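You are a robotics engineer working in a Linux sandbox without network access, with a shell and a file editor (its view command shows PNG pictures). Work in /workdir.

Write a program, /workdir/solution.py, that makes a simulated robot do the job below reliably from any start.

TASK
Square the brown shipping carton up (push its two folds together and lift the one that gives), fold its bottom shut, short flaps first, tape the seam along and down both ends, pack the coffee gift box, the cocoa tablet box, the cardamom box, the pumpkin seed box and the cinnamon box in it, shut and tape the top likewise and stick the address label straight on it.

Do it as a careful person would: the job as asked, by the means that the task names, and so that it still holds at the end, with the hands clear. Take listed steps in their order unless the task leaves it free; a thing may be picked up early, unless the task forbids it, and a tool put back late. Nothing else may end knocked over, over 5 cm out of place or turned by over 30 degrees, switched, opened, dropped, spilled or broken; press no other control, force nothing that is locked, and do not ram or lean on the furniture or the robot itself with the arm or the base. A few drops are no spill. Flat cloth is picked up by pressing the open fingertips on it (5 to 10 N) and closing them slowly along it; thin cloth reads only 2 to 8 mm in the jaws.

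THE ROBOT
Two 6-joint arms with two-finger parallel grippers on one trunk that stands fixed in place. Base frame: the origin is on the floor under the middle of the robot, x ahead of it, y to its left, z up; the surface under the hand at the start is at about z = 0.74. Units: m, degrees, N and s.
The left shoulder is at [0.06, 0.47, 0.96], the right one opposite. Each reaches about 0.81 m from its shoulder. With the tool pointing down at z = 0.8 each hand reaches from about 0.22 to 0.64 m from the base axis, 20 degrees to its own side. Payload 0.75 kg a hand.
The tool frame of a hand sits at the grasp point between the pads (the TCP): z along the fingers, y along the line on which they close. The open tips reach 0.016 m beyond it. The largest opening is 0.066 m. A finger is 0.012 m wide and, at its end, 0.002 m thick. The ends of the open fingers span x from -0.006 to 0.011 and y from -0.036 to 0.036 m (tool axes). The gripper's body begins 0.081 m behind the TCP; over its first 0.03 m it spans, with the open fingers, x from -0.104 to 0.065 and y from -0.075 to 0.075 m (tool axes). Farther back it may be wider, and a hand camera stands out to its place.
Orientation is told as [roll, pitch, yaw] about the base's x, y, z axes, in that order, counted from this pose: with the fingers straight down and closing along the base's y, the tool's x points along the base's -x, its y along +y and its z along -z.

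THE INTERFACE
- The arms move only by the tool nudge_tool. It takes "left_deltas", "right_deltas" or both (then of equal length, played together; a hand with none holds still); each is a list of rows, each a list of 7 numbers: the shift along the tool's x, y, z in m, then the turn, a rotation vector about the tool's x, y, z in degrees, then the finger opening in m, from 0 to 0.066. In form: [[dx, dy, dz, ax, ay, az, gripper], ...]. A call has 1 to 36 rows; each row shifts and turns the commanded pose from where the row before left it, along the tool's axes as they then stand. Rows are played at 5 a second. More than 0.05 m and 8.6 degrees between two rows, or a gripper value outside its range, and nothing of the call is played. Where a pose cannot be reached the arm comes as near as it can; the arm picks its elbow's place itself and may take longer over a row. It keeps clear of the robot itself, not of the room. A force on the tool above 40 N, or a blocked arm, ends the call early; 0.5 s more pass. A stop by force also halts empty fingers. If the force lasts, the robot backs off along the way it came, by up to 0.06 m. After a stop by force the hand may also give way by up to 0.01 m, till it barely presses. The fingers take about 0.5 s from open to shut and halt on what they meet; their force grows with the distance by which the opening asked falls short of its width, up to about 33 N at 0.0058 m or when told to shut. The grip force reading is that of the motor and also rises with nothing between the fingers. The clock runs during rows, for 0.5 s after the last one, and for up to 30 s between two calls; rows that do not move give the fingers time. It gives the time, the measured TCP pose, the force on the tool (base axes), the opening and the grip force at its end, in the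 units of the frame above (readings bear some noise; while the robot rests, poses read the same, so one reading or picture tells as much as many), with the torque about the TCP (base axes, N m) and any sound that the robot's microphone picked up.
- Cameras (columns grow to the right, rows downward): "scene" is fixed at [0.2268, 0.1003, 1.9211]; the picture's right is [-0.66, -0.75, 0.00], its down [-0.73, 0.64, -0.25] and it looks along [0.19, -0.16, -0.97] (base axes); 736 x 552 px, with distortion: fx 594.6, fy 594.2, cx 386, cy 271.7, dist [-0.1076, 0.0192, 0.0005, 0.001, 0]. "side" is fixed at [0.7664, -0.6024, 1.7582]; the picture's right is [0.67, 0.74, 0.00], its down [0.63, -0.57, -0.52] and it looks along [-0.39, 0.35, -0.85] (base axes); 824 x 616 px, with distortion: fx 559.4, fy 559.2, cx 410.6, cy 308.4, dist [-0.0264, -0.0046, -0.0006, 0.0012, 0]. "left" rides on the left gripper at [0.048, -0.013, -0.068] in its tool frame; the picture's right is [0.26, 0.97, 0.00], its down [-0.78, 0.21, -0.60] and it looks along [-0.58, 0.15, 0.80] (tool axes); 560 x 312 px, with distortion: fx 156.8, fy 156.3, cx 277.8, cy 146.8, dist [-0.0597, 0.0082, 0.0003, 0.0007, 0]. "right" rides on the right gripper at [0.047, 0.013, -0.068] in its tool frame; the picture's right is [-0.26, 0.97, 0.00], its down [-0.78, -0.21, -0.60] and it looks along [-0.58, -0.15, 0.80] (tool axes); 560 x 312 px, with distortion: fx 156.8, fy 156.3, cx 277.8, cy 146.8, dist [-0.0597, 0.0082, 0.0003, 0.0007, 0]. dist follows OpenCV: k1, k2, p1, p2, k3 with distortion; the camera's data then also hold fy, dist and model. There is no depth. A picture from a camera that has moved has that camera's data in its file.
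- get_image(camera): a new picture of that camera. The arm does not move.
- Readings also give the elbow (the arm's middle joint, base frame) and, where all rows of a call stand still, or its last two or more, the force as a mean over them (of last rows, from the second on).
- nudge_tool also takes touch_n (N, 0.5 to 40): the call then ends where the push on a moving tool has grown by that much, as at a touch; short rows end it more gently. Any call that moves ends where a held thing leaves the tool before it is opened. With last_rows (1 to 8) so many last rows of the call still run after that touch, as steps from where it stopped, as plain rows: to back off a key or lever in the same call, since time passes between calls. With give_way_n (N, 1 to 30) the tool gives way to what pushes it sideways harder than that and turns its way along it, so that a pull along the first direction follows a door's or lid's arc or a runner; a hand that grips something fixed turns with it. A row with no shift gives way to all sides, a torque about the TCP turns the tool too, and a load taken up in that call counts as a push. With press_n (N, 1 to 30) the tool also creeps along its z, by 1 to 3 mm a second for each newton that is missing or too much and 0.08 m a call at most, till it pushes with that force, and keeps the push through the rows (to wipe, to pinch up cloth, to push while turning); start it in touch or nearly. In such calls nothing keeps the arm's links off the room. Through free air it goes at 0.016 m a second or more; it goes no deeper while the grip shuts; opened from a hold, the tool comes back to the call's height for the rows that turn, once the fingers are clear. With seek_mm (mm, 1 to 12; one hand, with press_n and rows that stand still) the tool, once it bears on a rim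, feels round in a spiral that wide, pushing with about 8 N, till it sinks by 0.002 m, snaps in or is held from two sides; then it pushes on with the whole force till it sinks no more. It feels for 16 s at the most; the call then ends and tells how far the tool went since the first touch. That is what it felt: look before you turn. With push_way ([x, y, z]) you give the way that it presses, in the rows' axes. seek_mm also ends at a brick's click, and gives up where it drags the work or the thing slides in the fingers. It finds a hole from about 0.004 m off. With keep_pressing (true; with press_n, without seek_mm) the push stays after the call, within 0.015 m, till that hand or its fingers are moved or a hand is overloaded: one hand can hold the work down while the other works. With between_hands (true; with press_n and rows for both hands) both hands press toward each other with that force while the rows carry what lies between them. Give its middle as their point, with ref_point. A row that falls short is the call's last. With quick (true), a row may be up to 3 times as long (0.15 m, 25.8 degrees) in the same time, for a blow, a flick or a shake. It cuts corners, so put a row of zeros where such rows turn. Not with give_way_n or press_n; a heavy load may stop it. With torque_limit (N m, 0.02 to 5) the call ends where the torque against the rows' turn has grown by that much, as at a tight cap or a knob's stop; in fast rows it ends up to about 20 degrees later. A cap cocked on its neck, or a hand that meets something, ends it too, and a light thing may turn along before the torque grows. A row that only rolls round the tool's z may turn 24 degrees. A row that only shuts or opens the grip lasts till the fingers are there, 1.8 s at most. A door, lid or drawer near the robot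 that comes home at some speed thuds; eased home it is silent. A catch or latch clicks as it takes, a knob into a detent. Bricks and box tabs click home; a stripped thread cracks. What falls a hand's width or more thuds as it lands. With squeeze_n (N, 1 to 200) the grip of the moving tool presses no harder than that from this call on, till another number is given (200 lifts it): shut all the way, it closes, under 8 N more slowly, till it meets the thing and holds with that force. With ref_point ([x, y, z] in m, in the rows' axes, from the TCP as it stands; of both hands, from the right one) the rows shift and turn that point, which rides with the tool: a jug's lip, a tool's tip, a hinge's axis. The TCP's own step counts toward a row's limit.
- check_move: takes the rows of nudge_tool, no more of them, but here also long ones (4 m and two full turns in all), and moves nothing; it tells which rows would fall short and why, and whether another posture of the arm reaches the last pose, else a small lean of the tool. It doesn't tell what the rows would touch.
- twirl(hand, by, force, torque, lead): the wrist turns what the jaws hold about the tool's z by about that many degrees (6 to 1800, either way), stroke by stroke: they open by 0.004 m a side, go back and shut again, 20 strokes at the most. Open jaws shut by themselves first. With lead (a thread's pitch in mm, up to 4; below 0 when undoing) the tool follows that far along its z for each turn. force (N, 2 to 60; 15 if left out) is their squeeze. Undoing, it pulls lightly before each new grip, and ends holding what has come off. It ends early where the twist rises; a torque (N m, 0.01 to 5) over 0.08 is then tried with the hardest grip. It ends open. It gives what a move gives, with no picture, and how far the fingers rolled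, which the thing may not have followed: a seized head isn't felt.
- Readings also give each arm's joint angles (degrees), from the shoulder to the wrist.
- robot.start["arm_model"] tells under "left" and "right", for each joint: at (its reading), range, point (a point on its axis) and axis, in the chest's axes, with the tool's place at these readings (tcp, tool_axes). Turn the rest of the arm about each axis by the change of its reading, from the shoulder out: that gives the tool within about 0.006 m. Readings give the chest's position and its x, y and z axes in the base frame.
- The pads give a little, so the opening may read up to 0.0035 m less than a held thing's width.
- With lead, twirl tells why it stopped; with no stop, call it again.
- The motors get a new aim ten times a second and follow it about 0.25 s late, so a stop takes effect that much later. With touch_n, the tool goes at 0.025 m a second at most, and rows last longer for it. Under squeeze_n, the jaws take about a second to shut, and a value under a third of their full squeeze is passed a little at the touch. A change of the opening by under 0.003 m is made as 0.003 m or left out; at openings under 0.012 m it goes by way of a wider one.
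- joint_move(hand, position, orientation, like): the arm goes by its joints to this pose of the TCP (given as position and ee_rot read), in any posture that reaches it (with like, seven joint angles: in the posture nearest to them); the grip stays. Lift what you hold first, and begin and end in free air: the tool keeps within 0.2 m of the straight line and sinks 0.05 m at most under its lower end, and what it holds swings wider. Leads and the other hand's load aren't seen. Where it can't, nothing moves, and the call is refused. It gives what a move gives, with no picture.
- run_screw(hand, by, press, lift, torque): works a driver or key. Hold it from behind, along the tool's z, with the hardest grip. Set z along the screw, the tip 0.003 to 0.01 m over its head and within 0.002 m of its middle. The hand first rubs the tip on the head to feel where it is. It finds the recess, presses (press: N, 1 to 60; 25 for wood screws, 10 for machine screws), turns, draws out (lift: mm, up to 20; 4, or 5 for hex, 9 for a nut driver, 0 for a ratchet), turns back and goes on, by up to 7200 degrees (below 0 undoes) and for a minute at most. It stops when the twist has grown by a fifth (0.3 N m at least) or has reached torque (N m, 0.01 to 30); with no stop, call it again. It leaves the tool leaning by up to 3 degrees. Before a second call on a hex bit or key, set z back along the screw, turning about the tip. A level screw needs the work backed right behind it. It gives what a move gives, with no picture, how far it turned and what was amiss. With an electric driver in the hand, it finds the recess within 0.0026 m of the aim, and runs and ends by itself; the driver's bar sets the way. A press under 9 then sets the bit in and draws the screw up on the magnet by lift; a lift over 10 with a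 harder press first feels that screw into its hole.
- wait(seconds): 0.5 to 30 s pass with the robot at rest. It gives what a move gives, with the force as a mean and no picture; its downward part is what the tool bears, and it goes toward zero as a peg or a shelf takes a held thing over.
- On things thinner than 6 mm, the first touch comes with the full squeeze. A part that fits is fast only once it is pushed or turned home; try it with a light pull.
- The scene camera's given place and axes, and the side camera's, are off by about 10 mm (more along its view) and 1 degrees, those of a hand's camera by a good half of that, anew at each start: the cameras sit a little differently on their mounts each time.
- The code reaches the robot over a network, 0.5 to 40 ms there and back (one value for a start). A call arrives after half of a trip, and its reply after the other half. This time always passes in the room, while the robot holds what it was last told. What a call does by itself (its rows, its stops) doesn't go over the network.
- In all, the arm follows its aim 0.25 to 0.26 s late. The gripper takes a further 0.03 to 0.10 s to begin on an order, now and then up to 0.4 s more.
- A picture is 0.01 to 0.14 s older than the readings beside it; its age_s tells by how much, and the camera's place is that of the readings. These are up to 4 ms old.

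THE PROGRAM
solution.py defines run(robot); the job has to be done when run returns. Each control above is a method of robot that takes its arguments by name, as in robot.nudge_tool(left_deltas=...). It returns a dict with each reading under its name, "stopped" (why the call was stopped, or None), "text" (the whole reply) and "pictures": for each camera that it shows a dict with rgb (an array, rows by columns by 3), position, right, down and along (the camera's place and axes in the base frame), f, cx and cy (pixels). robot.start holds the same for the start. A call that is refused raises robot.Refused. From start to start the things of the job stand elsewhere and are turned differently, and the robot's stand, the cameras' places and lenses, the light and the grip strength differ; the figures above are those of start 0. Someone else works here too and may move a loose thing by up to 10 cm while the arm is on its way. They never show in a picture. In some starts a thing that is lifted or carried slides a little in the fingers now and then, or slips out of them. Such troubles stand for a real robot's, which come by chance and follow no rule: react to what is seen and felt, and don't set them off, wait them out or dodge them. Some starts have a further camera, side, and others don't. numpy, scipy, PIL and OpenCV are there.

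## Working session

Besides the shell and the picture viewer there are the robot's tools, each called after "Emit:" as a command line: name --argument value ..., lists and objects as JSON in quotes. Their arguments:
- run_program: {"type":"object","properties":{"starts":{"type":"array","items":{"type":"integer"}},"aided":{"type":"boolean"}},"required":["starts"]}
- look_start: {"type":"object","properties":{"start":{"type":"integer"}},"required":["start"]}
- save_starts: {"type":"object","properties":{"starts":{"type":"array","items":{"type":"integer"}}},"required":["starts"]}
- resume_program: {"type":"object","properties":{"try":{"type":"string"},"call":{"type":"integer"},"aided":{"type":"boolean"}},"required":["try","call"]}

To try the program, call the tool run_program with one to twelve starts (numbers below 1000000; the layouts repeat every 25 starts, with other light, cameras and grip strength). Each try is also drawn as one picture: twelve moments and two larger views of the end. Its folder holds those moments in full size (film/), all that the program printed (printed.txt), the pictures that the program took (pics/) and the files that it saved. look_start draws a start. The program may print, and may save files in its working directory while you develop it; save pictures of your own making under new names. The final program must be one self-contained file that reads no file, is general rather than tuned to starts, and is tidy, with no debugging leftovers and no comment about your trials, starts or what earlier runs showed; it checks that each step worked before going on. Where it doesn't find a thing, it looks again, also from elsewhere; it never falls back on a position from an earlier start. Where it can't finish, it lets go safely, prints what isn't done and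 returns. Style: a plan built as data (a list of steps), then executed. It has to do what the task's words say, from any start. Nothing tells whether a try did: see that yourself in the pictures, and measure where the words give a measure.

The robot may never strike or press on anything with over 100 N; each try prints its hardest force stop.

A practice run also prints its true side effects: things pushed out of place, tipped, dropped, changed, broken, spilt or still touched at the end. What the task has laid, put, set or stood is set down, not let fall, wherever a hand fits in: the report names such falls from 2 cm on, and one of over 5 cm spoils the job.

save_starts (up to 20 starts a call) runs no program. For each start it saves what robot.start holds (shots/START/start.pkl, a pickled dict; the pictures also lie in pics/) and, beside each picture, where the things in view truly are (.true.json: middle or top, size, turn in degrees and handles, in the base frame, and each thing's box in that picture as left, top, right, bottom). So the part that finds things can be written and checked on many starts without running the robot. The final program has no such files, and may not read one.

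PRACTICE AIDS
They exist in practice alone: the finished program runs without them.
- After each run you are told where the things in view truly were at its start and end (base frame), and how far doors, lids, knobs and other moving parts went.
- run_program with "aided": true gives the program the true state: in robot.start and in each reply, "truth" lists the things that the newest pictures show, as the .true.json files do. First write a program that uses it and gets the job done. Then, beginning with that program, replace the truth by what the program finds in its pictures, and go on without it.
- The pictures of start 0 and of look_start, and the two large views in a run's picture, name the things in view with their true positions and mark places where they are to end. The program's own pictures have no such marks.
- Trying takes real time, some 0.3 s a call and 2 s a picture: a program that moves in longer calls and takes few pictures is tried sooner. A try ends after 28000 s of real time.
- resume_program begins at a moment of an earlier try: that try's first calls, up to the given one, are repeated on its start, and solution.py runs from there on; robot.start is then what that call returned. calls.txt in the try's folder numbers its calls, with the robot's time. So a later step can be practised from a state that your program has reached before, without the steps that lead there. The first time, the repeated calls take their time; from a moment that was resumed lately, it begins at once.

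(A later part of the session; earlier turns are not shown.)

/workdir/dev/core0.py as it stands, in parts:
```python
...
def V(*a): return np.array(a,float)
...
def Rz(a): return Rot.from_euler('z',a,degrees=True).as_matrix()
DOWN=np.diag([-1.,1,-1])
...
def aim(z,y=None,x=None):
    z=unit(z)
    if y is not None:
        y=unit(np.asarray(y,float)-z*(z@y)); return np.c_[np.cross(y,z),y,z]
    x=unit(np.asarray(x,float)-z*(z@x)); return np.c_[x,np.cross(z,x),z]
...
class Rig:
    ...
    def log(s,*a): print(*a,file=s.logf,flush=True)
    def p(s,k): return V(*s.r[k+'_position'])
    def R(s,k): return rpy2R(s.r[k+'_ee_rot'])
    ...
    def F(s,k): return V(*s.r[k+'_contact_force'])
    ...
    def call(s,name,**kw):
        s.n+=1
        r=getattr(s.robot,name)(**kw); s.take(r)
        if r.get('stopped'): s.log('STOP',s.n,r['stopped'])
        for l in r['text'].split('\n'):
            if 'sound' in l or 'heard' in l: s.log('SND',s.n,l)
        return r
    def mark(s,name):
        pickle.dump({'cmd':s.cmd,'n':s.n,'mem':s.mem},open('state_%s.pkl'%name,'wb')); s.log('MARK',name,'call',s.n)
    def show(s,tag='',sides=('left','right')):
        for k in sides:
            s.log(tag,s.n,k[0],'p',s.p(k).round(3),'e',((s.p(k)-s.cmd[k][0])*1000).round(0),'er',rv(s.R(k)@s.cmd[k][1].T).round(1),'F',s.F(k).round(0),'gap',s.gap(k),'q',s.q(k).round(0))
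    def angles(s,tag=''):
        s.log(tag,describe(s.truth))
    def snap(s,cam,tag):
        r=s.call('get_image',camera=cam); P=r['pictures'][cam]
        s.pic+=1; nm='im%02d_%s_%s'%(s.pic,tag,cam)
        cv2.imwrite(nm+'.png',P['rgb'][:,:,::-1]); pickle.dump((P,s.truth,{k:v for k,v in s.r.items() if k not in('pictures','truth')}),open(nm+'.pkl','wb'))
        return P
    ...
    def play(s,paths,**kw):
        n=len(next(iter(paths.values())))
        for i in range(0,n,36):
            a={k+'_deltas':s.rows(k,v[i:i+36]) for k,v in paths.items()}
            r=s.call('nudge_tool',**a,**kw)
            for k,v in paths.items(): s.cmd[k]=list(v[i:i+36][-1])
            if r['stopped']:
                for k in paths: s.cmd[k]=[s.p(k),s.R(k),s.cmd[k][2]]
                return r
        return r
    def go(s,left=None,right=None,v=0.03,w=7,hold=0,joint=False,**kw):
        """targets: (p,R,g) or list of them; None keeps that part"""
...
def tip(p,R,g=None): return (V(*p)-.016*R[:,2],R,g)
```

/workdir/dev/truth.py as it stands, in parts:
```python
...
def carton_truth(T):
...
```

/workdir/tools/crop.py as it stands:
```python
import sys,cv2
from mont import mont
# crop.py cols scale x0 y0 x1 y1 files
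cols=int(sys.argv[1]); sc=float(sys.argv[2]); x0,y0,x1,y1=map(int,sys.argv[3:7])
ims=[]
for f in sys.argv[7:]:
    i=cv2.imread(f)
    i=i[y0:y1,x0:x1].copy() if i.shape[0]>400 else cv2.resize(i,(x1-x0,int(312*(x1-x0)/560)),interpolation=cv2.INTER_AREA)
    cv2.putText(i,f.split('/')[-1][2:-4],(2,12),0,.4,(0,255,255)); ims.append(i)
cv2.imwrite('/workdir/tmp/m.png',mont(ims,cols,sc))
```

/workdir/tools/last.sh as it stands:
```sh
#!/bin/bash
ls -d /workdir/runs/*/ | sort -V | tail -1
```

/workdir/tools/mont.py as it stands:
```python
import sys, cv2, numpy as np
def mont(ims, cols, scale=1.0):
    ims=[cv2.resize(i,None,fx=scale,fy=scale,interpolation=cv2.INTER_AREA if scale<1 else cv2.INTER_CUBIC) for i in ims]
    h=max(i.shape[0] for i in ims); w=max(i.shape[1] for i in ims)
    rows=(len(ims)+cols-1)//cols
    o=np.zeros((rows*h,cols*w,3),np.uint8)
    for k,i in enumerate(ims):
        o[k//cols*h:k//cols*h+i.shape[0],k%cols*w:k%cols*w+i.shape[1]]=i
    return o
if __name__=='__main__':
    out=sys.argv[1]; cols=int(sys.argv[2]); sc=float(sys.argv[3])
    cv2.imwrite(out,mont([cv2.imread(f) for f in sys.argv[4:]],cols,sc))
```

Emit:
run_program --starts '[0]' --aided true

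```text
start 0: the program crashed; ended at 53 s after 27 calls; force stops 0; side effects: enc carton back is still touched; enc carton left is still touched; picture: runs/007_start0/film.png
truly, at the start (base frame, m): coffee gift box middle [0.403, 0.417, 0.76], turned -174.0 degrees; brown shipping carton inside top [0.425, -0.035, 0.828], turned -90.0 degrees; cocoa tablet box middle [0.345, 0.258, 0.758], turned -48.0 degrees; cardamom box middle [0.481, 0.371, 0.755], turned 174.0 degrees; pumpkin seed box middle [0.378, -0.599, 0.756], turned -132.0 degrees; cinnamon box middle [0.569, -0.592, 0.754], turned 11.0 degrees; address label middle [0.58, 0.21, 0.815], turned -90.0 degrees; brown shipping carton back bottom flap middle [0.376, -0.205, 0.752], turned to 0.0 degrees (shut 90.0, open 0.0); brown shipping carton left bottom flap middle [0.38, 0.0, 0.749], turned to 0.0 degrees (shut 90.0, open 0.0); brown shipping carton right bottom flap middle [0.38, -0.24, 0.745], turned to -0.0 degrees (shut 90.0, open 0.0); brown shipping carton back wall middle [0.47, -0.205, 0.752], turned to 178.0 degrees (shut 90.0, open 0.0); brown shipping carton right wall middle [0.47, -0.24, 0.745], turned to 2.0 degrees (shut 90.0, open 0.0); brown shipping carton front bottom flap middle [0.376, -0.035, 0.742], turned to 0.0 degrees (shut 90.0, open 0.0); brown shipping carton left wall middle [0.47, 0.0, 0.749], turned to 2.0 degrees (shut 90.0, open 0.0); brown shipping carton back top flap middle [0.564, -0.205, 0.752], turned to 0.0 degrees (shut 90.0, open 0.0); brown shipping carton right top flap middle [0.56, -0.24, 0.745], turned to -0.0 degrees (shut 90.0, open 0.0)
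truly, at the end (base frame, m): coffee gift box middle [0.403, 0.417, 0.76], turned -174.0 degrees; brown shipping carton inside top [0.444, -0.029, 0.829], turned -93.0 degrees; cocoa tablet box middle [0.345, 0.258, 0.758], turned -48.0 degrees; cardamom box middle [0.481, 0.371, 0.755], turned 174.0 degrees; pumpkin seed box middle [0.378, -0.599, 0.756], turned -132.0 degrees; cinnamon box middle [0.569, -0.592, 0.754], turned 11.0 degrees; address label middle [0.58, 0.21, 0.815], turned -90.0 degrees; brown shipping carton left wall middle [0.49, 0.004, 0.749], turned to 2.0 degrees (shut 90.0, open 0.0); brown shipping carton right wall middle [0.478, -0.236, 0.745], turned to 2.0 degrees (shut 90.0, open 0.0); red tape gun middle [0.479, -0.428, 0.769], turned 5.0 degrees; brown shipping carton left top flap middle [0.58, -0.001, 0.749], turned to 0.0 degrees (shut 90.0, open 0.0); brown shipping carton left bottom flap middle [0.401, 0.009, 0.749], turned to -0.1 degrees (shut 90.0, open 0.0); brown shipping carton back wall middle [0.48, -0.201, 0.751], turned to 178.0 degrees (shut 90.0, open 0.0); brown shipping carton right bottom flap middle [0.388, -0.231, 0.745], turned to 0.5 degrees (shut 90.0, open 0.0); brown shipping carton right top flap middle [0.568, -0.241, 0.745], turned to -0.0 degrees (shut 90.0, open 0.0); brown shipping carton front top flap middle [0.582, -0.036, 0.742], turned to 0.0 degrees (shut 90.0, open 0.0)
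truly, parts that move: brown shipping carton back bottom flap turns from 90 (shut) to 0 (open) degrees: 0 at the start, 0 to 0 on the way, 0 at the end; brown shipping carton left bottom flap turns from 90 (shut) to 0 (open) degrees: 0 at the start, -0.1 to 0 on the way, -0.1 at the end; brown shipping carton right bottom flap turns from 90 (shut) to 0 (open) degrees: -0 at the start, -0 to 0.5 on the way, 0.5 at the end; brown shipping carton back wall turns from 90 (shut) to 0 (open) degrees: 178 at the start, 173.7 to 178 on the way, 178 at the end; brown shipping carton right wall turns from 90 (shut) to 0 (open) degrees: 2 at the start, 2 to 6.3 on the way, 2 at the end; brown shipping carton front bottom flap turns from 90 (shut) to 0 (open) degrees: 0 at the start, 0 to 0 on the way, 0 at the end; brown shipping carton left wall turns from 90 (shut) to 0 (open) degrees: 2 at the start, 2 to 6.3 on the way, 2 at the end; brown shipping carton back top flap turns from 90 (shut) to 0 (open) degrees: 0 at the start, 0 to 0 on the way, 0 at the end
Traceback (most recent call last):
  File "solution.py", line 16, in run
    g.go(left=L(d,.737),right=R(d,.742),v=.004,hold=3); g.angles('  push%.3f F %.0f %.0f'%(d,g.F('left')[1],g.F('right')[1]))
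    ~~~~^^^^^^^^^^^^^^^^^^^^^^^^^^^^^^^^^^^^^^^^^^^^^^
  File "/workdir/dev/core0.py", line 117, in go
    if not ok(q,0): raise RuntimeError('unreach %s %s %s'%(k,paths[k][-1][0],q))
                    ^^^^^^^^^^^^^^^^^^^^^^^^^^^^^^^^^^^^^^^^^^^^^^^^^^^^^^^^^^^^
RuntimeError: unreach left [0.4905 0.0812 0.7528] [ 44.1365  70.553   29.5649  -5.9889  85.2451 -47.563 ]
```

```bash
cd $(/workdir/tools/last.sh); pwd; sed "s/top=.*long/long/" log.txt | cut -c1-150
```

```text
/workdir/runs/007_start0
A 4 l p [0.472 0.104 0.761] e [ 2. -1.  7.] er [-0.6 -0.3  0.2] F [ 3. -2.  4.] gap 0.0 q [42. 54. 61.  0. 64. 42.]
A 4 r p [ 0.475 -0.337  0.763] e [5. 3. 7.] er [ 0.7 -0.7 -0.2] F [4. 1. 4.] gap 0.0 q [ 18.  34. 100.   1.  44.  17.]
  push0.000 F 15 -8 th=2.0 c=[ 0.47  -0.12   0.747] long=[ 0.  1. -0.] 
  push-0.008 F 22 -14 th=2.0 c=[ 0.474 -0.121  0.747] long=[ 0.01  1.   -0.  ] 
  push-0.016 F 27 -20 th=2.0 c=[ 0.477 -0.121  0.747] long=[0.02 1.   0.  ] 
  lift0.748 z0.761 F 25 -22 th=2.0 c=[ 0.477 -0.12   0.747] long=[ 0.02  1.   -0.  ] 
  lift0.756 z0.762 F 24 -19 th=2.0 c=[ 0.476 -0.12   0.748] long=[ 0.03  1.   -0.  ] 
  lift0.764 z0.763 F 23 -17 th=2.0 c=[ 0.475 -0.12   0.748] long=[ 0.04  1.   -0.01] 
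  lift0.772 z0.771 F 22 -16 th=2.0 c=[ 0.475 -0.12   0.752] long=[ 0.04  1.   -0.02] 
  rel th=2.0 c=[ 0.477 -0.118  0.747] long=[0.02 1.   0.  ] 
B 15 l p [0.482 0.112 0.761] e [ 0. -2.  8.] er [-0.6 -0.3 -0.1] F [-2.  2.  8.] gap 0.0403 q [ 33.  47.  79.  32.  44. -80.]
B 15 r p [ 0.477 -0.334  0.761] e [4. 3. 5.] er [ 0.9 -0.7  0. ] F [3. 1. 4.] gap 0.0399 q [ 20.  36.  98.  -6.  47. -65.]
  push0.000 F 14 -6 th=2.0 c=[ 0.477 -0.114  0.747] long=[0.03 1.   0.  ] 
  push-0.008 F 17 -14 th=2.0 c=[ 0.479 -0.116  0.747] long=[0.04 1.   0.  ] 
  push-0.016 F 25 -20 th=2.0 c=[ 0.481 -0.117  0.747] long=[0.04 1.   0.01] 
  lift0.748 z0.760 F 25 -23 th=2.3 c=[ 0.482 -0.117  0.748] long=[0.04 1.   0.  ] 
  lift0.756 z0.761 F 25 -20 th=2.8 c=[ 0.48  -0.117  0.748] long=[0.05 1.   0.01] 
  lift0.764 z0.762 F 24 -17 th=3.0 c=[ 0.479 -0.117  0.749] long=[0.05 1.   0.  ] 
  lift0.772 z0.772 F 24 -16 th=6.3 c=[ 0.479 -0.116  0.753] long=[0.05 1.   0.  ] 
  rel th=2.0 c=[ 0.482 -0.116  0.747] long=[0.04 1.   0.  ] 
C 26 l p [0.494 0.104 0.762] e [ 3. -2.  8.] er [-0.5 -0.2 -0.2] F [ 3. -2.  3.] gap 0.0399 q [ 42.  63.  43.  -6.  79. -49.]
C 26 r p [ 0.476 -0.334  0.763] e [4. 4. 7.] er [ 0.6 -0.9  0.1] F [2. 1. 6.] gap 0.0399 q [ 14.  34. 102.  15.  41. -86.]
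  push0.000 F 18 -8 th=2.0 c=[ 0.484 -0.116  0.747] long=[0.05 1.   0.  ] 
```

```bash
cd /workdir; cat > solution.py <<'EOF'
import sys; sys.path.insert(0,'/workdir/dev')
from core0 import *
def sd(a): return np.sin(np.radians(a))
def cd(a): return np.cos(np.radians(a))
def run(robot):
    g=Rig(robot)
    g.go(right=(V(.35,-.45,1.0),DOWN),left=(V(.3,.4,1.0),DOWN)); g.snap('scene','a')
    C=carton_truth(g.truth); c=C['t'].copy(); c[2]=0
    RL=aim([0,-sd(35),-cd(35)],x=[0,-1,0]); RR=lambda l:aim([0,sd(l),-cd(l)],x=[0,-1,0]); op=.04
    RL=aim([0.2,-sd(35),-cd(35)],x=[0,1,0])
    L=lambda d,z:tip(c+V(-.01,.12+d,z),RL,op); R=lambda d,z,l=-12:tip(c+V(0,-.29-d,z),RR(l),op)
    g.go(left=L(.02,.85),right=R(.015,.85),joint=True)
    g.go(left=L(.02,.738),right=R(.015,.740),hold=1); g.show()
    g.go(left=L(-.014,.737),right=R(-.016,.742),v=.004,hold=3); g.angles('  push F %.0f %.0f'%(g.F('left')[1],g.F('right')[1]))
    def arc(a,r,l=-12,dz=0): return tip(c+V(0,-.12-.17*cd(a)+r,.745+.17*sd(a)+dz),RR(l),op)
    for a,r,l,dz in((5,.022,-12,0),(10,.022,-12,0),(15,.02,-12,0),(25,.012,-10,0),(45,.005,0,-.003),(70,0,10,-.008),(90,-.003,20,-.012)):
        g.go(right=arc(a,r,l,dz),v=.005,hold=1); g.angles('  a%d F %.0f %.0f'%(a,g.F('left')[1],g.F('right')[1]))
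    g.snap('side','90'); g.snap('scene','90'); g.show(); g.mark('sq')
    g.go(right=[arc(a,-.003,20,-.012) for a in(80,70,60,50,40)],v=.01); g.angles('back')
    g.call('wait',seconds=10); g.angles('10s')
    for top in (100,110,120):
        g.go(right=[arc(a,-.003,20,-.012) for a in range(50,top+1,10)],v=.01,hold=2); g.angles('to%d'%top); g.show()
        g.go(right=[arc(a,-.003,20,-.012) for a in range(top-10,49,-10)],v=.01,hold=3); g.angles('back')
    g.snap('side','e');g.snap('scene','e')
EOF
```

```text
(no output)
```

Emit:
run_program --starts '[0]' --aided true

```text
start 0: the program ran to its end; ended at 70 s after 24 calls; force stops 1, the hardest at 40 N; side effects: enc carton left is still touched; picture: runs/008_start0/film.png
truly, at the start (base frame, m): coffee gift box middle [0.403, 0.417, 0.76], turned -174.0 degrees; brown shipping carton inside top [0.425, -0.035, 0.828], turned -90.0 degrees; cocoa tablet box middle [0.345, 0.258, 0.758], turned -48.0 degrees; cardamom box middle [0.481, 0.371, 0.755], turned 174.0 degrees; pumpkin seed box middle [0.378, -0.599, 0.756], turned -132.0 degrees; cinnamon box middle [0.569, -0.592, 0.754], turned 11.0 degrees; address label middle [0.58, 0.21, 0.815], turned -90.0 degrees; brown shipping carton back bottom flap middle [0.376, -0.205, 0.752], turned to 0.0 degrees (shut 90.0, open 0.0); brown shipping carton left bottom flap middle [0.38, 0.0, 0.749], turned to 0.0 degrees (shut 90.0, open 0.0); brown shipping carton right bottom flap middle [0.38, -0.24, 0.745], turned to -0.0 degrees (shut 90.0, open 0.0); brown shipping carton back wall middle [0.47, -0.205, 0.752], turned to 178.0 degrees (shut 90.0, open 0.0); brown shipping carton right wall middle [0.47, -0.24, 0.745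], turned to 2.0 degrees (shut 90.0, open 0.0); brown shipping carton front bottom flap middle [0.376, -0.035, 0.742], turned to 0.0 degrees (shut 90.0, open 0.0); brown shipping carton left wall middle [0.47, 0.0, 0.749], turned to 2.0 degrees (shut 90.0, open 0.0); brown shipping carton back top flap middle [0.564, -0.205, 0.752], turned to 0.0 degrees (shut 90.0, open 0.0); brown shipping carton right top flap middle [0.56, -0.24, 0.745], turned to -0.0 degrees (shut 90.0, open 0.0)
truly, at the end (base frame, m): coffee gift box middle [0.403, 0.417, 0.76], turned -174.0 degrees; brown shipping carton inside top [0.422, -0.058, 0.828], turned -87.0 degrees; cocoa tablet box middle [0.345, 0.258, 0.758], turned -48.0 degrees; cardamom box middle [0.481, 0.371, 0.755], turned 174.0 degrees; pumpkin seed box middle [0.378, -0.599, 0.756], turned -132.0 degrees; cinnamon box middle [0.569, -0.592, 0.754], turned 11.0 degrees; address label middle [0.58, 0.21, 0.815], turned -90.0 degrees; brown shipping carton left wall middle [0.464, -0.021, 0.749], turned to 2.0 degrees (shut 90.0, open 0.0); brown shipping carton left top flap middle [0.554, -0.016, 0.749], turned to 0.0 degrees (shut 90.0, open 0.0); brown shipping carton left bottom flap middle [0.375, -0.026, 0.749], turned to 0.0 degrees (shut 90.0, open 0.0); brown shipping carton right wall middle [0.477, -0.261, 0.745], turned to 2.0 degrees (shut 90.0, open 0.0); brown shipping carton back wall middle [0.475, -0.226, 0.752], turned to 178.0 degrees (shut 90.0, open 0.0); brown shipping carton right bottom flap middle [0.387, -0.265, 0.745], turned to -0.0 degrees (shut 90.0, open 0.0); brown shipping carton back bottom flap middle [0.382, -0.231, 0.752], turned to 0.0 degrees (shut 90.0, open 0.0); brown shipping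 carton front top flap middle [0.56, -0.051, 0.742], turned to 0.0 degrees (shut 90.0, open 0.0); brown shipping carton front bottom flap middle [0.373, -0.061, 0.742], turned to 0.0 degrees (shut 90.0, open 0.0)
truly, parts that move: brown shipping carton back bottom flap turns from 90 (shut) to 0 (open) degrees: 0 at the start, 0 to 0 on the way, 0 at the end; brown shipping carton left bottom flap turns from 90 (shut) to 0 (open) degrees: 0 at the start, 0 to 0 on the way, 0 at the end; brown shipping carton right bottom flap turns from 90 (shut) to 0 (open) degrees: -0 at the start, -0 to -0 on the way, -0 at the end; brown shipping carton back wall turns from 90 (shut) to 0 (open) degrees: 178 at the start, 178 to 178 on the way, 178 at the end; brown shipping carton right wall turns from 90 (shut) to 0 (open) degrees: 2 at the start, 2 to 2 on the way, 2 at the end; brown shipping carton front bottom flap turns from 90 (shut) to 0 (open) degrees: 0 at the start, 0 to 0 on the way, 0 at the end; brown shipping carton left wall turns from 90 (shut) to 0 (open) degrees: 2 at the start, 2 to 2 on the way, 2 at the end; brown shipping carton back top flap turns from 90 (shut) to 0 (open) degrees: 0 at the start, 0 to 0 on the way, 0 at the end
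```

```bash
cd $(/workdir/tools/last.sh); pwd; sed "s/top=.*long/long/" log.txt | cut -c1-150;  python3 /workdir/tools/crop.py 4 1 280 130 640 480 im0[2-9]*.png
```

```text
/workdir/runs/008_start0
STOP 4 stopped in row 5 (left hand): the force on the tool passed its limit at 40 N (the readings are from after the stop); the commanded pose is now 
 4 l p [0.458 0.112 0.766] e [0. 0. 0.] er [0. 0. 0.] F [ 2. -3.  0.] gap 0.0403 q [  34.   40.  100.   69.   23. -122.]
 4 r p [ 0.471 -0.334  0.764] e [0. 0. 0.] er [0. 0. 0.] F [-2. -1. -3.] gap 0.0399 q [ 23.  37.  96. -13.  53. -58.]
  push F 7 -7 th=2.0 c=[ 0.471 -0.137  0.747] long=[-0.05  1.    0.  ] 
  a5 F 6 -2 th=2.0 c=[ 0.471 -0.138  0.747] long=[-0.05  1.    0.  ] 
  a10 F 6 -1 th=2.0 c=[ 0.471 -0.139  0.747] long=[-0.05  1.    0.  ] 
  a15 F 4 -2 th=2.0 c=[ 0.471 -0.139  0.747] long=[-0.05  1.    0.  ] 
  a25 F 4 -0 th=2.0 c=[ 0.471 -0.139  0.747] long=[-0.05  1.    0.  ] 
  a45 F 2 -1 th=2.0 c=[ 0.471 -0.139  0.747] long=[-0.05  1.    0.  ] 
  a70 F 2 -1 th=2.0 c=[ 0.471 -0.14   0.747] long=[-0.05  1.   -0.  ] 
  a90 F 2 -6 th=2.0 c=[ 0.471 -0.14   0.747] long=[-0.05  1.    0.  ] 
 14 l p [0.463 0.077 0.766] e [ 6. -3. 16.] er [-1.1 -1.1  0.6] F [-2.  2. 10.] gap 0.0395 q [  38.   43.   94.   62.   21. -111.]
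 14 r p [ 0.469 -0.167  0.927] e [-1. -3.  9.] er [-0.3 -0.8 -0. ] F [-11.  -6.  -1.] gap 0.0399 q [ 30.  26.  82.  19.  63. -67.]
MARK sq call 14
back th=2.0 c=[ 0.471 -0.14   0.747] long=[-0.05  1.    0.  ] 
10s th=2.0 c=[ 0.471 -0.14   0.747] long=[-0.05  1.    0.  ] 
to100 th=2.0 c=[ 0.471 -0.14   0.747] long=[-0.05  1.   -0.  ] 
 17 l p [0.463 0.076 0.766] e [ 6. -4. 16.] er [-1.1 -1.   0.6] F [-1.  1. 11.] gap 0.0395 q [  38.   43.   93.   62.   21. -111.]
 17 r p [ 0.471 -0.135  0.926] e [ 1. -1. 10.] er [ 0.3 -1.1  0.1] F [-13.  -8.  -2.] gap 0.0399 q [ 33.  29.  77.  18.  63. -64.]
back th=2.0 c=[ 0.471 -0.14   0.747] long=[-0.05  1.    0.  ] 
to110 th=2.0 c=[ 0.471 -0.141  0.747] long=[-0.05  1.   -0.  ] 
 19 l p [0.463 0.076 0.766] e [ 6. -4. 16.] er [-1.1 -1.   0.6] F [-1.  1. 11.] gap 0.0395 q [  38.   43.   93.   62.   21. -111.]
 19 r p [ 0.47  -0.109  0.917] e [-0. -3. 10.] er [ 0.3 -1.1  0.1] F [-13.  -9.  -2.] gap 0.0399 q [ 36.  32.  73.  18.  63. -61.]
back th=2.0 c=[ 0.471 -0.141  0.747] long=[-0.05  1.    0.  ] 
to120 th=2.0 c=[ 0.471 -0.141  0.747] long=[-0.05  1.   -0.  ] 
 21 l p [0.463 0.076 0.766] e [ 6. -4. 16.] er [-1.1 -1.   0.6] F [-0.  1. 10.] gap 0.0395 q [  38.   43.   93.   62.   21. -111.]
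 21 r p [ 0.47  -0.081  0.904] e [-0. -3.  9.] er [ 0.2 -1.   0.1] F [-11. -11.  -1.] gap 0.0399 q [ 38.  36.  68.  17.  63. -58.]
back th=2.0 c=[ 0.471 -0.141  0.747] long=[-0.05  1.    0.  ] 
```

View /workdir/tmp/m.png

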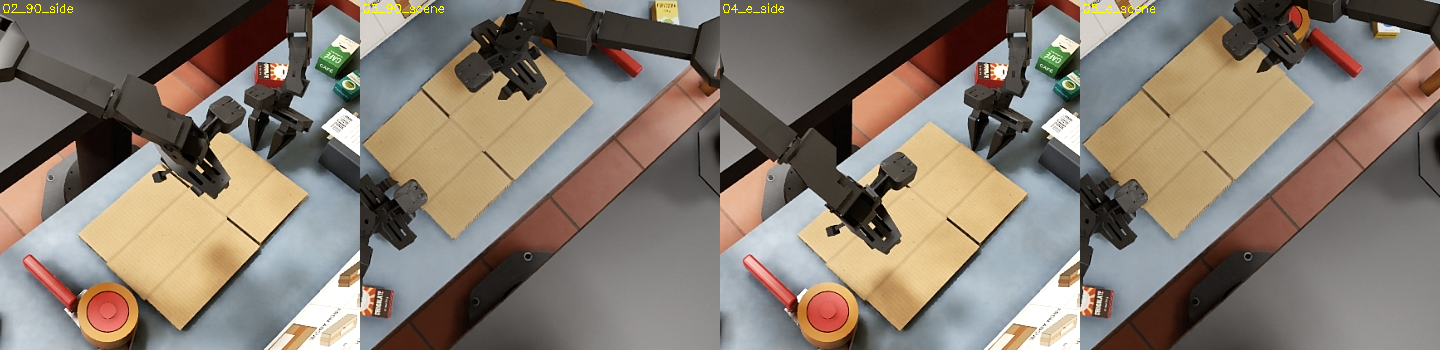

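```bash
cd /workdir; cat >> dev/core0.py <<'EOF'
def sd(a): return np.sin(np.radians(a))
def cd(a): return np.cos(np.radians(a))
EOF
python3 - <<'EOF'
s=open('/workdir/solution.py').read()
s=s.replace("    RL=aim([0.2,-sd(35),-cd(35)],x=[0,1,0])\n","    RL=aim([0,-sd(32),-cd(32)],x=[0,1,0])\n")
s=s.replace("    g.go(left=L(.02,.738),right=R(.015,.740),hold=1); g.show()","    g.go(left=L(.02,.765),right=R(.015,.765));g.go(left=L(.02,.738),right=R(.015,.738),hold=1,v=.004); g.show()")
open('/workdir/solution.py','w').write(s)
EOF
```

```text
(no output)
```

Emit:
run_program --starts '[0]' --aided true

```text
start 0: the program ran to its end; ended at 69 s after 25 calls; force stops 6, the hardest at 40 N; side effects: enc label feed is still touched; picture: runs/009_start0/film.png
truly, at the start (base frame, m): coffee gift box middle [0.403, 0.417, 0.76], turned -174.0 degrees; brown shipping carton inside top [0.425, -0.035, 0.828], turned -90.0 degrees; cocoa tablet box middle [0.345, 0.258, 0.758], turned -48.0 degrees; cardamom box middle [0.481, 0.371, 0.755], turned 174.0 degrees; pumpkin seed box middle [0.378, -0.599, 0.756], turned -132.0 degrees; cinnamon box middle [0.569, -0.592, 0.754], turned 11.0 degrees; address label middle [0.58, 0.21, 0.815], turned -90.0 degrees; brown shipping carton back bottom flap middle [0.376, -0.205, 0.752], turned to 0.0 degrees (shut 90.0, open 0.0); brown shipping carton left bottom flap middle [0.38, 0.0, 0.749], turned to 0.0 degrees (shut 90.0, open 0.0); brown shipping carton right bottom flap middle [0.38, -0.24, 0.745], turned to -0.0 degrees (shut 90.0, open 0.0); brown shipping carton back wall middle [0.47, -0.205, 0.752], turned to 178.0 degrees (shut 90.0, open 0.0); brown shipping carton right wall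 middle [0.47, -0.24, 0.745], turned to 2.0 degrees (shut 90.0, open 0.0); brown shipping carton front bottom flap middle [0.376, -0.035, 0.742], turned to 0.0 degrees (shut 90.0, open 0.0); brown shipping carton left wall middle [0.47, 0.0, 0.749], turned to 2.0 degrees (shut 90.0, open 0.0); brown shipping carton back top flap middle [0.564, -0.205, 0.752], turned to 0.0 degrees (shut 90.0, open 0.0); brown shipping carton right top flap middle [0.56, -0.24, 0.745], turned to -0.0 degrees (shut 90.0, open 0.0)
truly, at the end (base frame, m): coffee gift box middle [0.403, 0.417, 0.76], turned -174.0 degrees; brown shipping carton inside top [0.446, 0.014, 0.829], turned -92.0 degrees; cocoa tablet box middle [0.345, 0.258, 0.758], turned -48.0 degrees; cardamom box middle [0.481, 0.371, 0.755], turned 174.0 degrees; pumpkin seed box middle [0.378, -0.599, 0.756], turned -132.0 degrees; cinnamon box middle [0.569, -0.592, 0.754], turned 11.0 degrees; address label middle [0.586, 0.221, 0.815], turned -99.0 degrees; brown shipping carton left wall middle [0.492, 0.047, 0.749], turned to 2.0 degrees (shut 90.0, open 0.0); brown shipping carton left top flap middle [0.582, 0.045, 0.749], turned to 0.2 degrees (shut 90.0, open 0.0); label feeder middle [0.608, 0.213, 0.777], turned -92.0 degrees; brown shipping carton left bottom flap middle [0.402, 0.05, 0.748], turned to 0.2 degrees (shut 90.0, open 0.0); brown shipping carton right wall middle [0.485, -0.193, 0.745], turned to 2.0 degrees (shut 90.0, open 0.0); brown shipping carton front top flap middle [0.585, 0.01, 0.742], turned to 0.2 degrees (shut 90.0, open 0.0); brown shipping carton front bottom flap middle [0.397, 0.015, 0.742], turned to 0.1 degrees (shut 90.0, open 0.0); brown shipping carton back wall middle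 [0.486, -0.158, 0.752], turned to 178.0 degrees (shut 90.0, open 0.0); brown shipping carton right bottom flap middle [0.395, -0.19, 0.745], turned to -0.0 degrees (shut 90.0, open 0.0)
truly, parts that move: brown shipping carton back bottom flap turns from 90 (shut) to 0 (open) degrees: 0 at the start, 0 to 0.4 on the way, 0.4 at the end; brown shipping carton left bottom flap turns from 90 (shut) to 0 (open) degrees: 0 at the start, 0 to 0.2 on the way, 0.2 at the end; brown shipping carton right bottom flap turns from 90 (shut) to 0 (open) degrees: -0 at the start, -0 to -0 on the way, -0 at the end; brown shipping carton back wall turns from 90 (shut) to 0 (open) degrees: 178 at the start, 178 to 178 on the way, 178 at the end; brown shipping carton right wall turns from 90 (shut) to 0 (open) degrees: 2 at the start, 2 to 2 on the way, 2 at the end; brown shipping carton front bottom flap turns from 90 (shut) to 0 (open) degrees: 0 at the start, 0 to 0.1 on the way, 0.1 at the end; brown shipping carton left wall turns from 90 (shut) to 0 (open) degrees: 2 at the start, 2 to 2 on the way, 2 at the end; brown shipping carton back top flap turns from 90 (shut) to 0 (open) degrees: 0 at the start, 0 to 0.5 on the way, 0.5 at the end
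```

```bash
cd $(/workdir/tools/last.sh); pwd; sed "s/top=.*long/long/" log.txt | cut -c1-150;  python3 /workdir/tools/crop.py 4 1 280 130 640 480 im0[2-9]*.png
```

```text
/workdir/runs/009_start0
 5 l p [0.461 0.112 0.761] e [ 1. -2. 10.] er [-0.6 -0.4  0.1] F [-2.  5.  8.] gap 0.0403 q [ 32.  44.  88.  47.  38. -94.]
 5 r p [ 0.473 -0.334  0.759] e [3. 3. 5.] er [ 0.7 -0.5 -0.4] F [2. 1. 4.] gap 0.0399 q [ 23.  38.  96. -14.  51. -58.]
  push F 23 -19 th=2.0 c=[ 0.471 -0.118  0.747] long=[-0.  1.  0.] 
  a5 F 24 -20 th=2.0 c=[ 0.47  -0.119  0.749] long=[ 0.01  1.   -0.01] 
  a10 F 22 -19 th=2.0 c=[ 0.469 -0.119  0.753] long=[ 0.01  1.   -0.03] 
  a15 F 22 -19 th=2.0 c=[ 0.47  -0.119  0.761] long=[ 0.    1.   -0.07] 
  a25 F 21 -18 th=2.0 c=[ 0.47  -0.117  0.776] long=[ 0.    0.99 -0.14] 
  a45 F 24 -24 th=2.0 c=[ 0.475 -0.109  0.802] long=[-0.02  0.96 -0.27] 
STOP 12 stopped in row 12 (right hand): the force on the tool passed its limit at 40 N (the readings are from after the stop); the commanded pose is n
  a70 F 1 1 th=2.0 c=[ 0.484 -0.1    0.818] long=[-0.06  0.94 -0.35] 
STOP 13 stopped in row 21 (right hand): the force on the tool passed its limit at 40 N (the readings are from after the stop); the commanded pose is n
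  a90 F 2 -1 th=2.0 c=[ 0.495 -0.081  0.823] long=[-0.06  0.92 -0.38] 
 15 l p [0.495 0.119 0.762] e [35. 40. 12.] er [ 0.7 -2.   2.4] F [-1.  2.  5.] gap 0.0403 q [ 30.  47.  82.  42.  39. -88.]
 15 r p [ 0.506 -0.277  0.914] e [0. 0. 0.] er [0. 0. 0.] F [ 1. -1.  0.] gap 0.0399 q [ 20.  25.  84.   8.  66. -69.]
MARK sq call 15
back th=2.0 c=[ 0.479 -0.086  0.8  ] long=[ 0.04  0.96 -0.26] 
10s th=2.0 c=[ 0.478 -0.087  0.799] long=[ 0.04  0.97 -0.25] 
STOP 18 stopped in row 14 (right hand): the force on the tool passed its limit at 40 N (the readings are from after the stop); the commanded pose is n
to100 th=2.0 c=[ 0.501 -0.061  0.829] long=[-0.02  0.91 -0.41] 
 18 l p [0.507 0.135 0.764] e [47. 56. 13.] er [ 1.2 -2.9  2.6] F [-4.  3.  5.] gap 0.0392 q [ 28.  46.  82.  41.  40. -90.]
 18 r p [ 0.505 -0.258  0.924] e [0. 0. 0.] er [0. 0. 0.] F [4. 2. 2.] gap 0.0399 q [ 19.  24.  86.  17.  62. -72.]
STOP 19 stopped in row 10 (right hand): the force on the tool passed its limit at 40 N (the readings are from after the stop); the commanded pose is n
back th=2.0 c=[ 0.504 -0.058  0.831] long=[-0.04  0.91 -0.42] 
STOP 20 stopped in row 19 (right hand): the force on the tool passed its limit at 40 N (the readings are from after the stop); the commanded pose is n
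to110 th=2.0 c=[ 0.501 -0.054  0.828] long=[-0.03  0.92 -0.4 ] 
 20 l p [0.506 0.142 0.764] e [46. 62. 14.] er [ 1.6 -3.2  0.3] F [-5.  3.  5.] gap 0.0388 q [ 28.  46.  82.  41.  41. -92.]
 20 r p [ 0.506 -0.251  0.921] e [0. 0. 0.] er [0. 0. 0.] F [9. 2. 2.] gap 0.0399 q [ 20.  24.  84.  17.  63. -72.]
STOP 21 stopped in row 10 (right hand): the force on the tool passed its limit at 40 N (the readings are from after the stop); the commanded pose is n
back th=2.0 c=[ 0.507 -0.048  0.833] long=[-0.06  0.9  -0.42] 
to120 th=2.0 c=[ 0.488 -0.073  0.747] long=[ 0.03  1.   -0.  ] 
 22 l p [0.505 0.143 0.764] e [45. 64. 14.] er [ 1.6 -3.1 -0.6] F [-1.  0.  2.] gap 0.0395 q [ 27.  46.  83.  40.  41. -93.]
 22 r p [ 0.469 -0.079  0.9  ] e [-1. -1.  4.] er [-0.  -0.5 -0.3] F [-11.  -9.  -1.] gap 0.0399 q [ 38.  37.  67.  17.  63. -58.]
back th=2.0 c=[ 0.488 -0.073  0.747] long=[0.03 1.   0.  ] 
```

View /workdir/tmp/m.png

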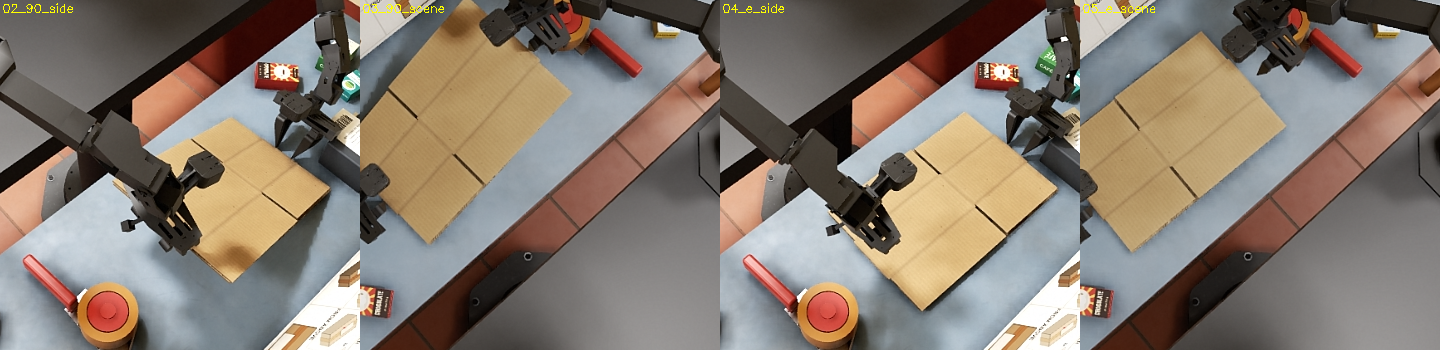

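```bash
cd /workdir; python3 - <<'EOF'
s=open('/workdir/solution.py').read()
s=s.replace("    RL=aim([0,-sd(32),-cd(32)],x=[0,1,0])\n","    RL=aim([0,-sd(38),-cd(38)],x=[-1,0,0])\n")
s=s.replace("tip(c+V(-.01,.12+d,z),RL,op)","tip(c+V(0,.12+d,z),RL,0)")
s=s.replace("g.F('right')[1]))\n    g.snap('side','90')","g.F('right')[1]))\n        if a==15 and carton_truth(g.truth)['th']<4: return\n    g.snap('side','90')")
open('/workdir/solution.py','w').write(s)
EOF
```

```text
(no output)
```

Emit:
run_program --starts '[0]' --aided true

```text
start 0: the program ran to its end; ended at 16 s after 9 calls; force stops 0; side effects: enc carton is still touched; enc carton back is still touched; picture: runs/010_start0/film.png
truly, at the start (base frame, m): coffee gift box middle [0.403, 0.417, 0.76], turned -174.0 degrees; brown shipping carton inside top [0.425, -0.035, 0.828], turned -90.0 degrees; cocoa tablet box middle [0.345, 0.258, 0.758], turned -48.0 degrees; cardamom box middle [0.481, 0.371, 0.755], turned 174.0 degrees; pumpkin seed box middle [0.378, -0.599, 0.756], turned -132.0 degrees; cinnamon box middle [0.569, -0.592, 0.754], turned 11.0 degrees; address label middle [0.58, 0.21, 0.815], turned -90.0 degrees; brown shipping carton back bottom flap middle [0.376, -0.205, 0.752], turned to 0.0 degrees (shut 90.0, open 0.0); brown shipping carton left bottom flap middle [0.38, 0.0, 0.749], turned to 0.0 degrees (shut 90.0, open 0.0); brown shipping carton right bottom flap middle [0.38, -0.24, 0.745], turned to -0.0 degrees (shut 90.0, open 0.0); brown shipping carton back wall middle [0.47, -0.205, 0.752], turned to 178.0 degrees (shut 90.0, open 0.0); brown shipping carton right wall middle [0.47, -0.24, 0.745], turned to 2.0 degrees (shut 90.0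, open 0.0); brown shipping carton front bottom flap middle [0.376, -0.035, 0.742], turned to 0.0 degrees (shut 90.0, open 0.0); brown shipping carton left wall middle [0.47, 0.0, 0.749], turned to 2.0 degrees (shut 90.0, open 0.0); brown shipping carton back top flap middle [0.564, -0.205, 0.752], turned to 0.0 degrees (shut 90.0, open 0.0); brown shipping carton right top flap middle [0.56, -0.24, 0.745], turned to -0.0 degrees (shut 90.0, open 0.0)
truly, at the end (base frame, m): coffee gift box middle [0.403, 0.417, 0.76], turned -174.0 degrees; brown shipping carton inside top [0.437, -0.027, 0.836], turned -92.0 degrees; cocoa tablet box middle [0.345, 0.258, 0.758], turned -48.0 degrees; cardamom box middle [0.481, 0.371, 0.755], turned 174.0 degrees; pumpkin seed box middle [0.378, -0.599, 0.756], turned -132.0 degrees; cinnamon box middle [0.569, -0.592, 0.754], turned 11.0 degrees; address label middle [0.58, 0.21, 0.815], turned -90.0 degrees; brown shipping carton right wall middle [0.473, -0.239, 0.766], turned to 2.0 degrees (shut 90.0, open 0.0); brown shipping carton left wall middle [0.482, 0.001, 0.754], turned to 2.0 degrees (shut 90.0, open 0.0); red tape gun middle [0.479, -0.428, 0.769], turned 5.0 degrees; brown shipping carton back wall middle [0.474, -0.203, 0.771], turned to 178.0 degrees (shut 90.0, open 0.0); brown shipping carton right top flap middle [0.562, -0.242, 0.766], turned to 0.1 degrees (shut 90.0, open 0.0); brown shipping carton left bottom flap middle [0.392, 0.005, 0.755], turned to 0.0 degrees (shut 90.0, open 0.0); brown shipping carton right bottom flap middle [0.383, -0.235, 0.766], turned to -0.0 degrees (shut 90.0, open 0.0); brown shipping carton left top flap middle [0.572, -0.003, 0.754], turned to 0.0 degrees (shut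 90.0, open 0.0); brown shipping carton back top flap middle [0.568, -0.207, 0.771], turned to 0.0 degrees (shut 90.0, open 0.0)
truly, parts that move: brown shipping carton back bottom flap turns from 90 (shut) to 0 (open) degrees: 0 at the start, 0 to 0 on the way, 0 at the end; brown shipping carton left bottom flap turns from 90 (shut) to 0 (open) degrees: 0 at the start, 0 to 0 on the way, 0 at the end; brown shipping carton right bottom flap turns from 90 (shut) to 0 (open) degrees: -0 at the start, -0 to -0 on the way, -0 at the end; brown shipping carton back wall turns from 90 (shut) to 0 (open) degrees: 178 at the start, 178 to 178 on the way, 178 at the end; brown shipping carton right wall turns from 90 (shut) to 0 (open) degrees: 2 at the start, 2 to 2 on the way, 2 at the end; brown shipping carton front bottom flap turns from 90 (shut) to 0 (open) degrees: 0 at the start, 0 to 0 on the way, 0 at the end; brown shipping carton left wall turns from 90 (shut) to 0 (open) degrees: 2 at the start, 2 to 2 on the way, 2 at the end; brown shipping carton back top flap turns from 90 (shut) to 0 (open) degrees: 0 at the start, 0 to 0 on the way, 0 at the end
```

```bash
cd $(/workdir/tools/last.sh); pwd; sed "s/top=.*long/long/" log.txt | cut -c1-130;  python3 /workdir/tools/crop.py 4 1 280 130 640 480 im0[2-9]*.png
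```

```text
/workdir/runs/010_start0
 5 l p [0.468 0.115 0.756] e [-2. -0.  5.] er [-0.5  0.4  0. ] F [-8.  6.  5.] gap 0.0 q [ 29.  46.  89.  58.  40. -15.]
 5 r p [ 0.473 -0.334  0.758] e [3. 3. 5.] er [ 0.9 -0.3 -0.3] F [1. 1. 3.] gap 0.0399 q [ 23.  38.  96. -13.  51. -58.]
  push F 21 -20 th=2.0 c=[ 0.478 -0.119  0.747] long=[0.04 1.   0.  ] 
  a5 F 22 -18 th=2.0 c=[ 0.477 -0.119  0.748] long=[ 0.04  1.   -0.  ] 
  a10 F 21 -17 th=2.0 c=[ 0.477 -0.119  0.753] long=[ 0.04  1.   -0.03] 
  a15 F 21 -18 th=2.0 c=[ 0.477 -0.119  0.76 ] long=[ 0.04  1.   -0.07] [ WARN:0@0.010] global loadsave.cpp:275 findDecoder imread_('im0[2-9]*.png'): can't open/read file: check file path/integrity
Traceback (most recent call last):
  File "/workdir/tools/crop.py", line 8, in <module>
    i=i[y0:y1,x0:x1].copy() if i.shape[0]>400 else cv2.resize(i,(x1-x0,int(312*(x1-x0)/560)),interpolation=cv2.INTER_AREA)
                               ^^^^^^^
AttributeError: 'NoneType' object has no attribute 'shape'
```

View /workdir/tmp/m.png

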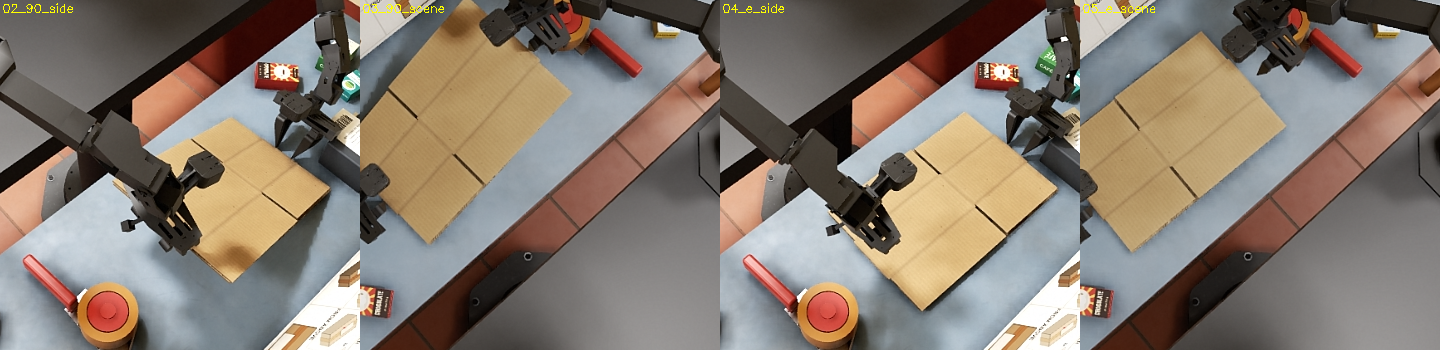

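```bash
cd /workdir; python3 - <<'EOF'
s=open('/workdir/dev/core0.py').read()
s=s.replace("""            if r['stopped']:
                for k in paths: s.cmd[k]=[s.p(k),s.R(k),s.cmd[k][2]]
""","""            with open('data.pkl','ab') as f: pickle.dump(({k:list(v) for k,v in s.cmd.items()},{k:v for k,v in r.items() if k not in('truth','pictures')}),f)
            if r['stopped']:
                for k in paths: s.cmd[k]=[s.p(k),s.R(k),s.cmd[k][2]]
""")
open('/workdir/dev/core0.py','w').write(s)
EOF
cat > solution.py <<'EOF'
import sys; sys.path.insert(0,'/workdir/dev')
from core0 import *
def run(robot):
    g=Rig(robot)
    g.go(right=(V(.35,-.45,1.0),DOWN),left=(V(.3,.45,1.0),DOWN)); g.snap('scene','a')
    for lv in (('y',35),('x',25),('x',15)):
      for rv_ in (('x',-10,0),('x',-3,0),('x',8,0),('x',15,.008)):
        C=carton_truth(g.truth); c=C['t'].copy(); c[2]=0; M=Rz(np.degrees(np.arctan2(C['R'][1,0],C['R'][0,0])))
        zl=[0,-sd(lv[1]),-cd(lv[1])]; zr=[0,sd(rv_[1]),-cd(rv_[1])]
        RL=M@aim(zl,x=[0,1,0] if lv[0]=='x' else [-1,0,0]); RR=M@aim(zr,x=[0,-1,0] if rv_[0]=='x' else [-1,0,0])
        L=lambda d,z,x=0:tip(c+M@V(x,.12+d,z),RL,.04*(lv[0]=='x')); R=lambda d,z,x=0:tip(c+M@V(x,-.29-d,z),RR,.04*(rv_[0]=='x'))
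        g.go(left=L(.02,.80),right=R(.015,.80),joint=True)
        g.go(left=L(.02,.76),right=R(.015,.76)); g.go(left=L(.02,.738),right=R(.015,.738+rv_[2]),hold=1,v=.004)
        out=[]; xl=xr=0; zr=.742+rv_[2]
        for dl,dr in ((.005,0),(-.004,-.012),(-.01,-.024),(-.016,-.034)):
            g.go(left=L(dl,.737,xl),right=R(dr,zr,xr),v=.004,hold=3); out.append('%.0f:%.1f'%(-g.F('right')[1],carton_truth(g.truth)['th']))
            xl-=(g.p('left')-L(0,0)[0])@M[:,0]; xr-=(g.p('right')-R(0,0)[0])@M[:,0]
            if carton_truth(g.truth)['th']>4 or g.r['stopped']: break
        for z in (.008,.016,.024):
            if carton_truth(g.truth)['th']>4 or g.r['stopped']: break
            g.go(right=R(dr-.002,zr+z,xr),v=.004,hold=3); out.append('^%.0f:%.1f'%(-g.F('right')[1],carton_truth(g.truth)['th']))
        g.log(lv,rv_,*out,'zr %.3f'%g.p('right')[2],c.round(2))
        g.go(left=L(.01,.74),right=R(.005,.74),v=.004)
        g.go(left=[L(.02,.745),L(.02,.80)],right=[R(.012,.745),R(.012,.80)],v=.02)
EOF
```

```text
(no output)
```

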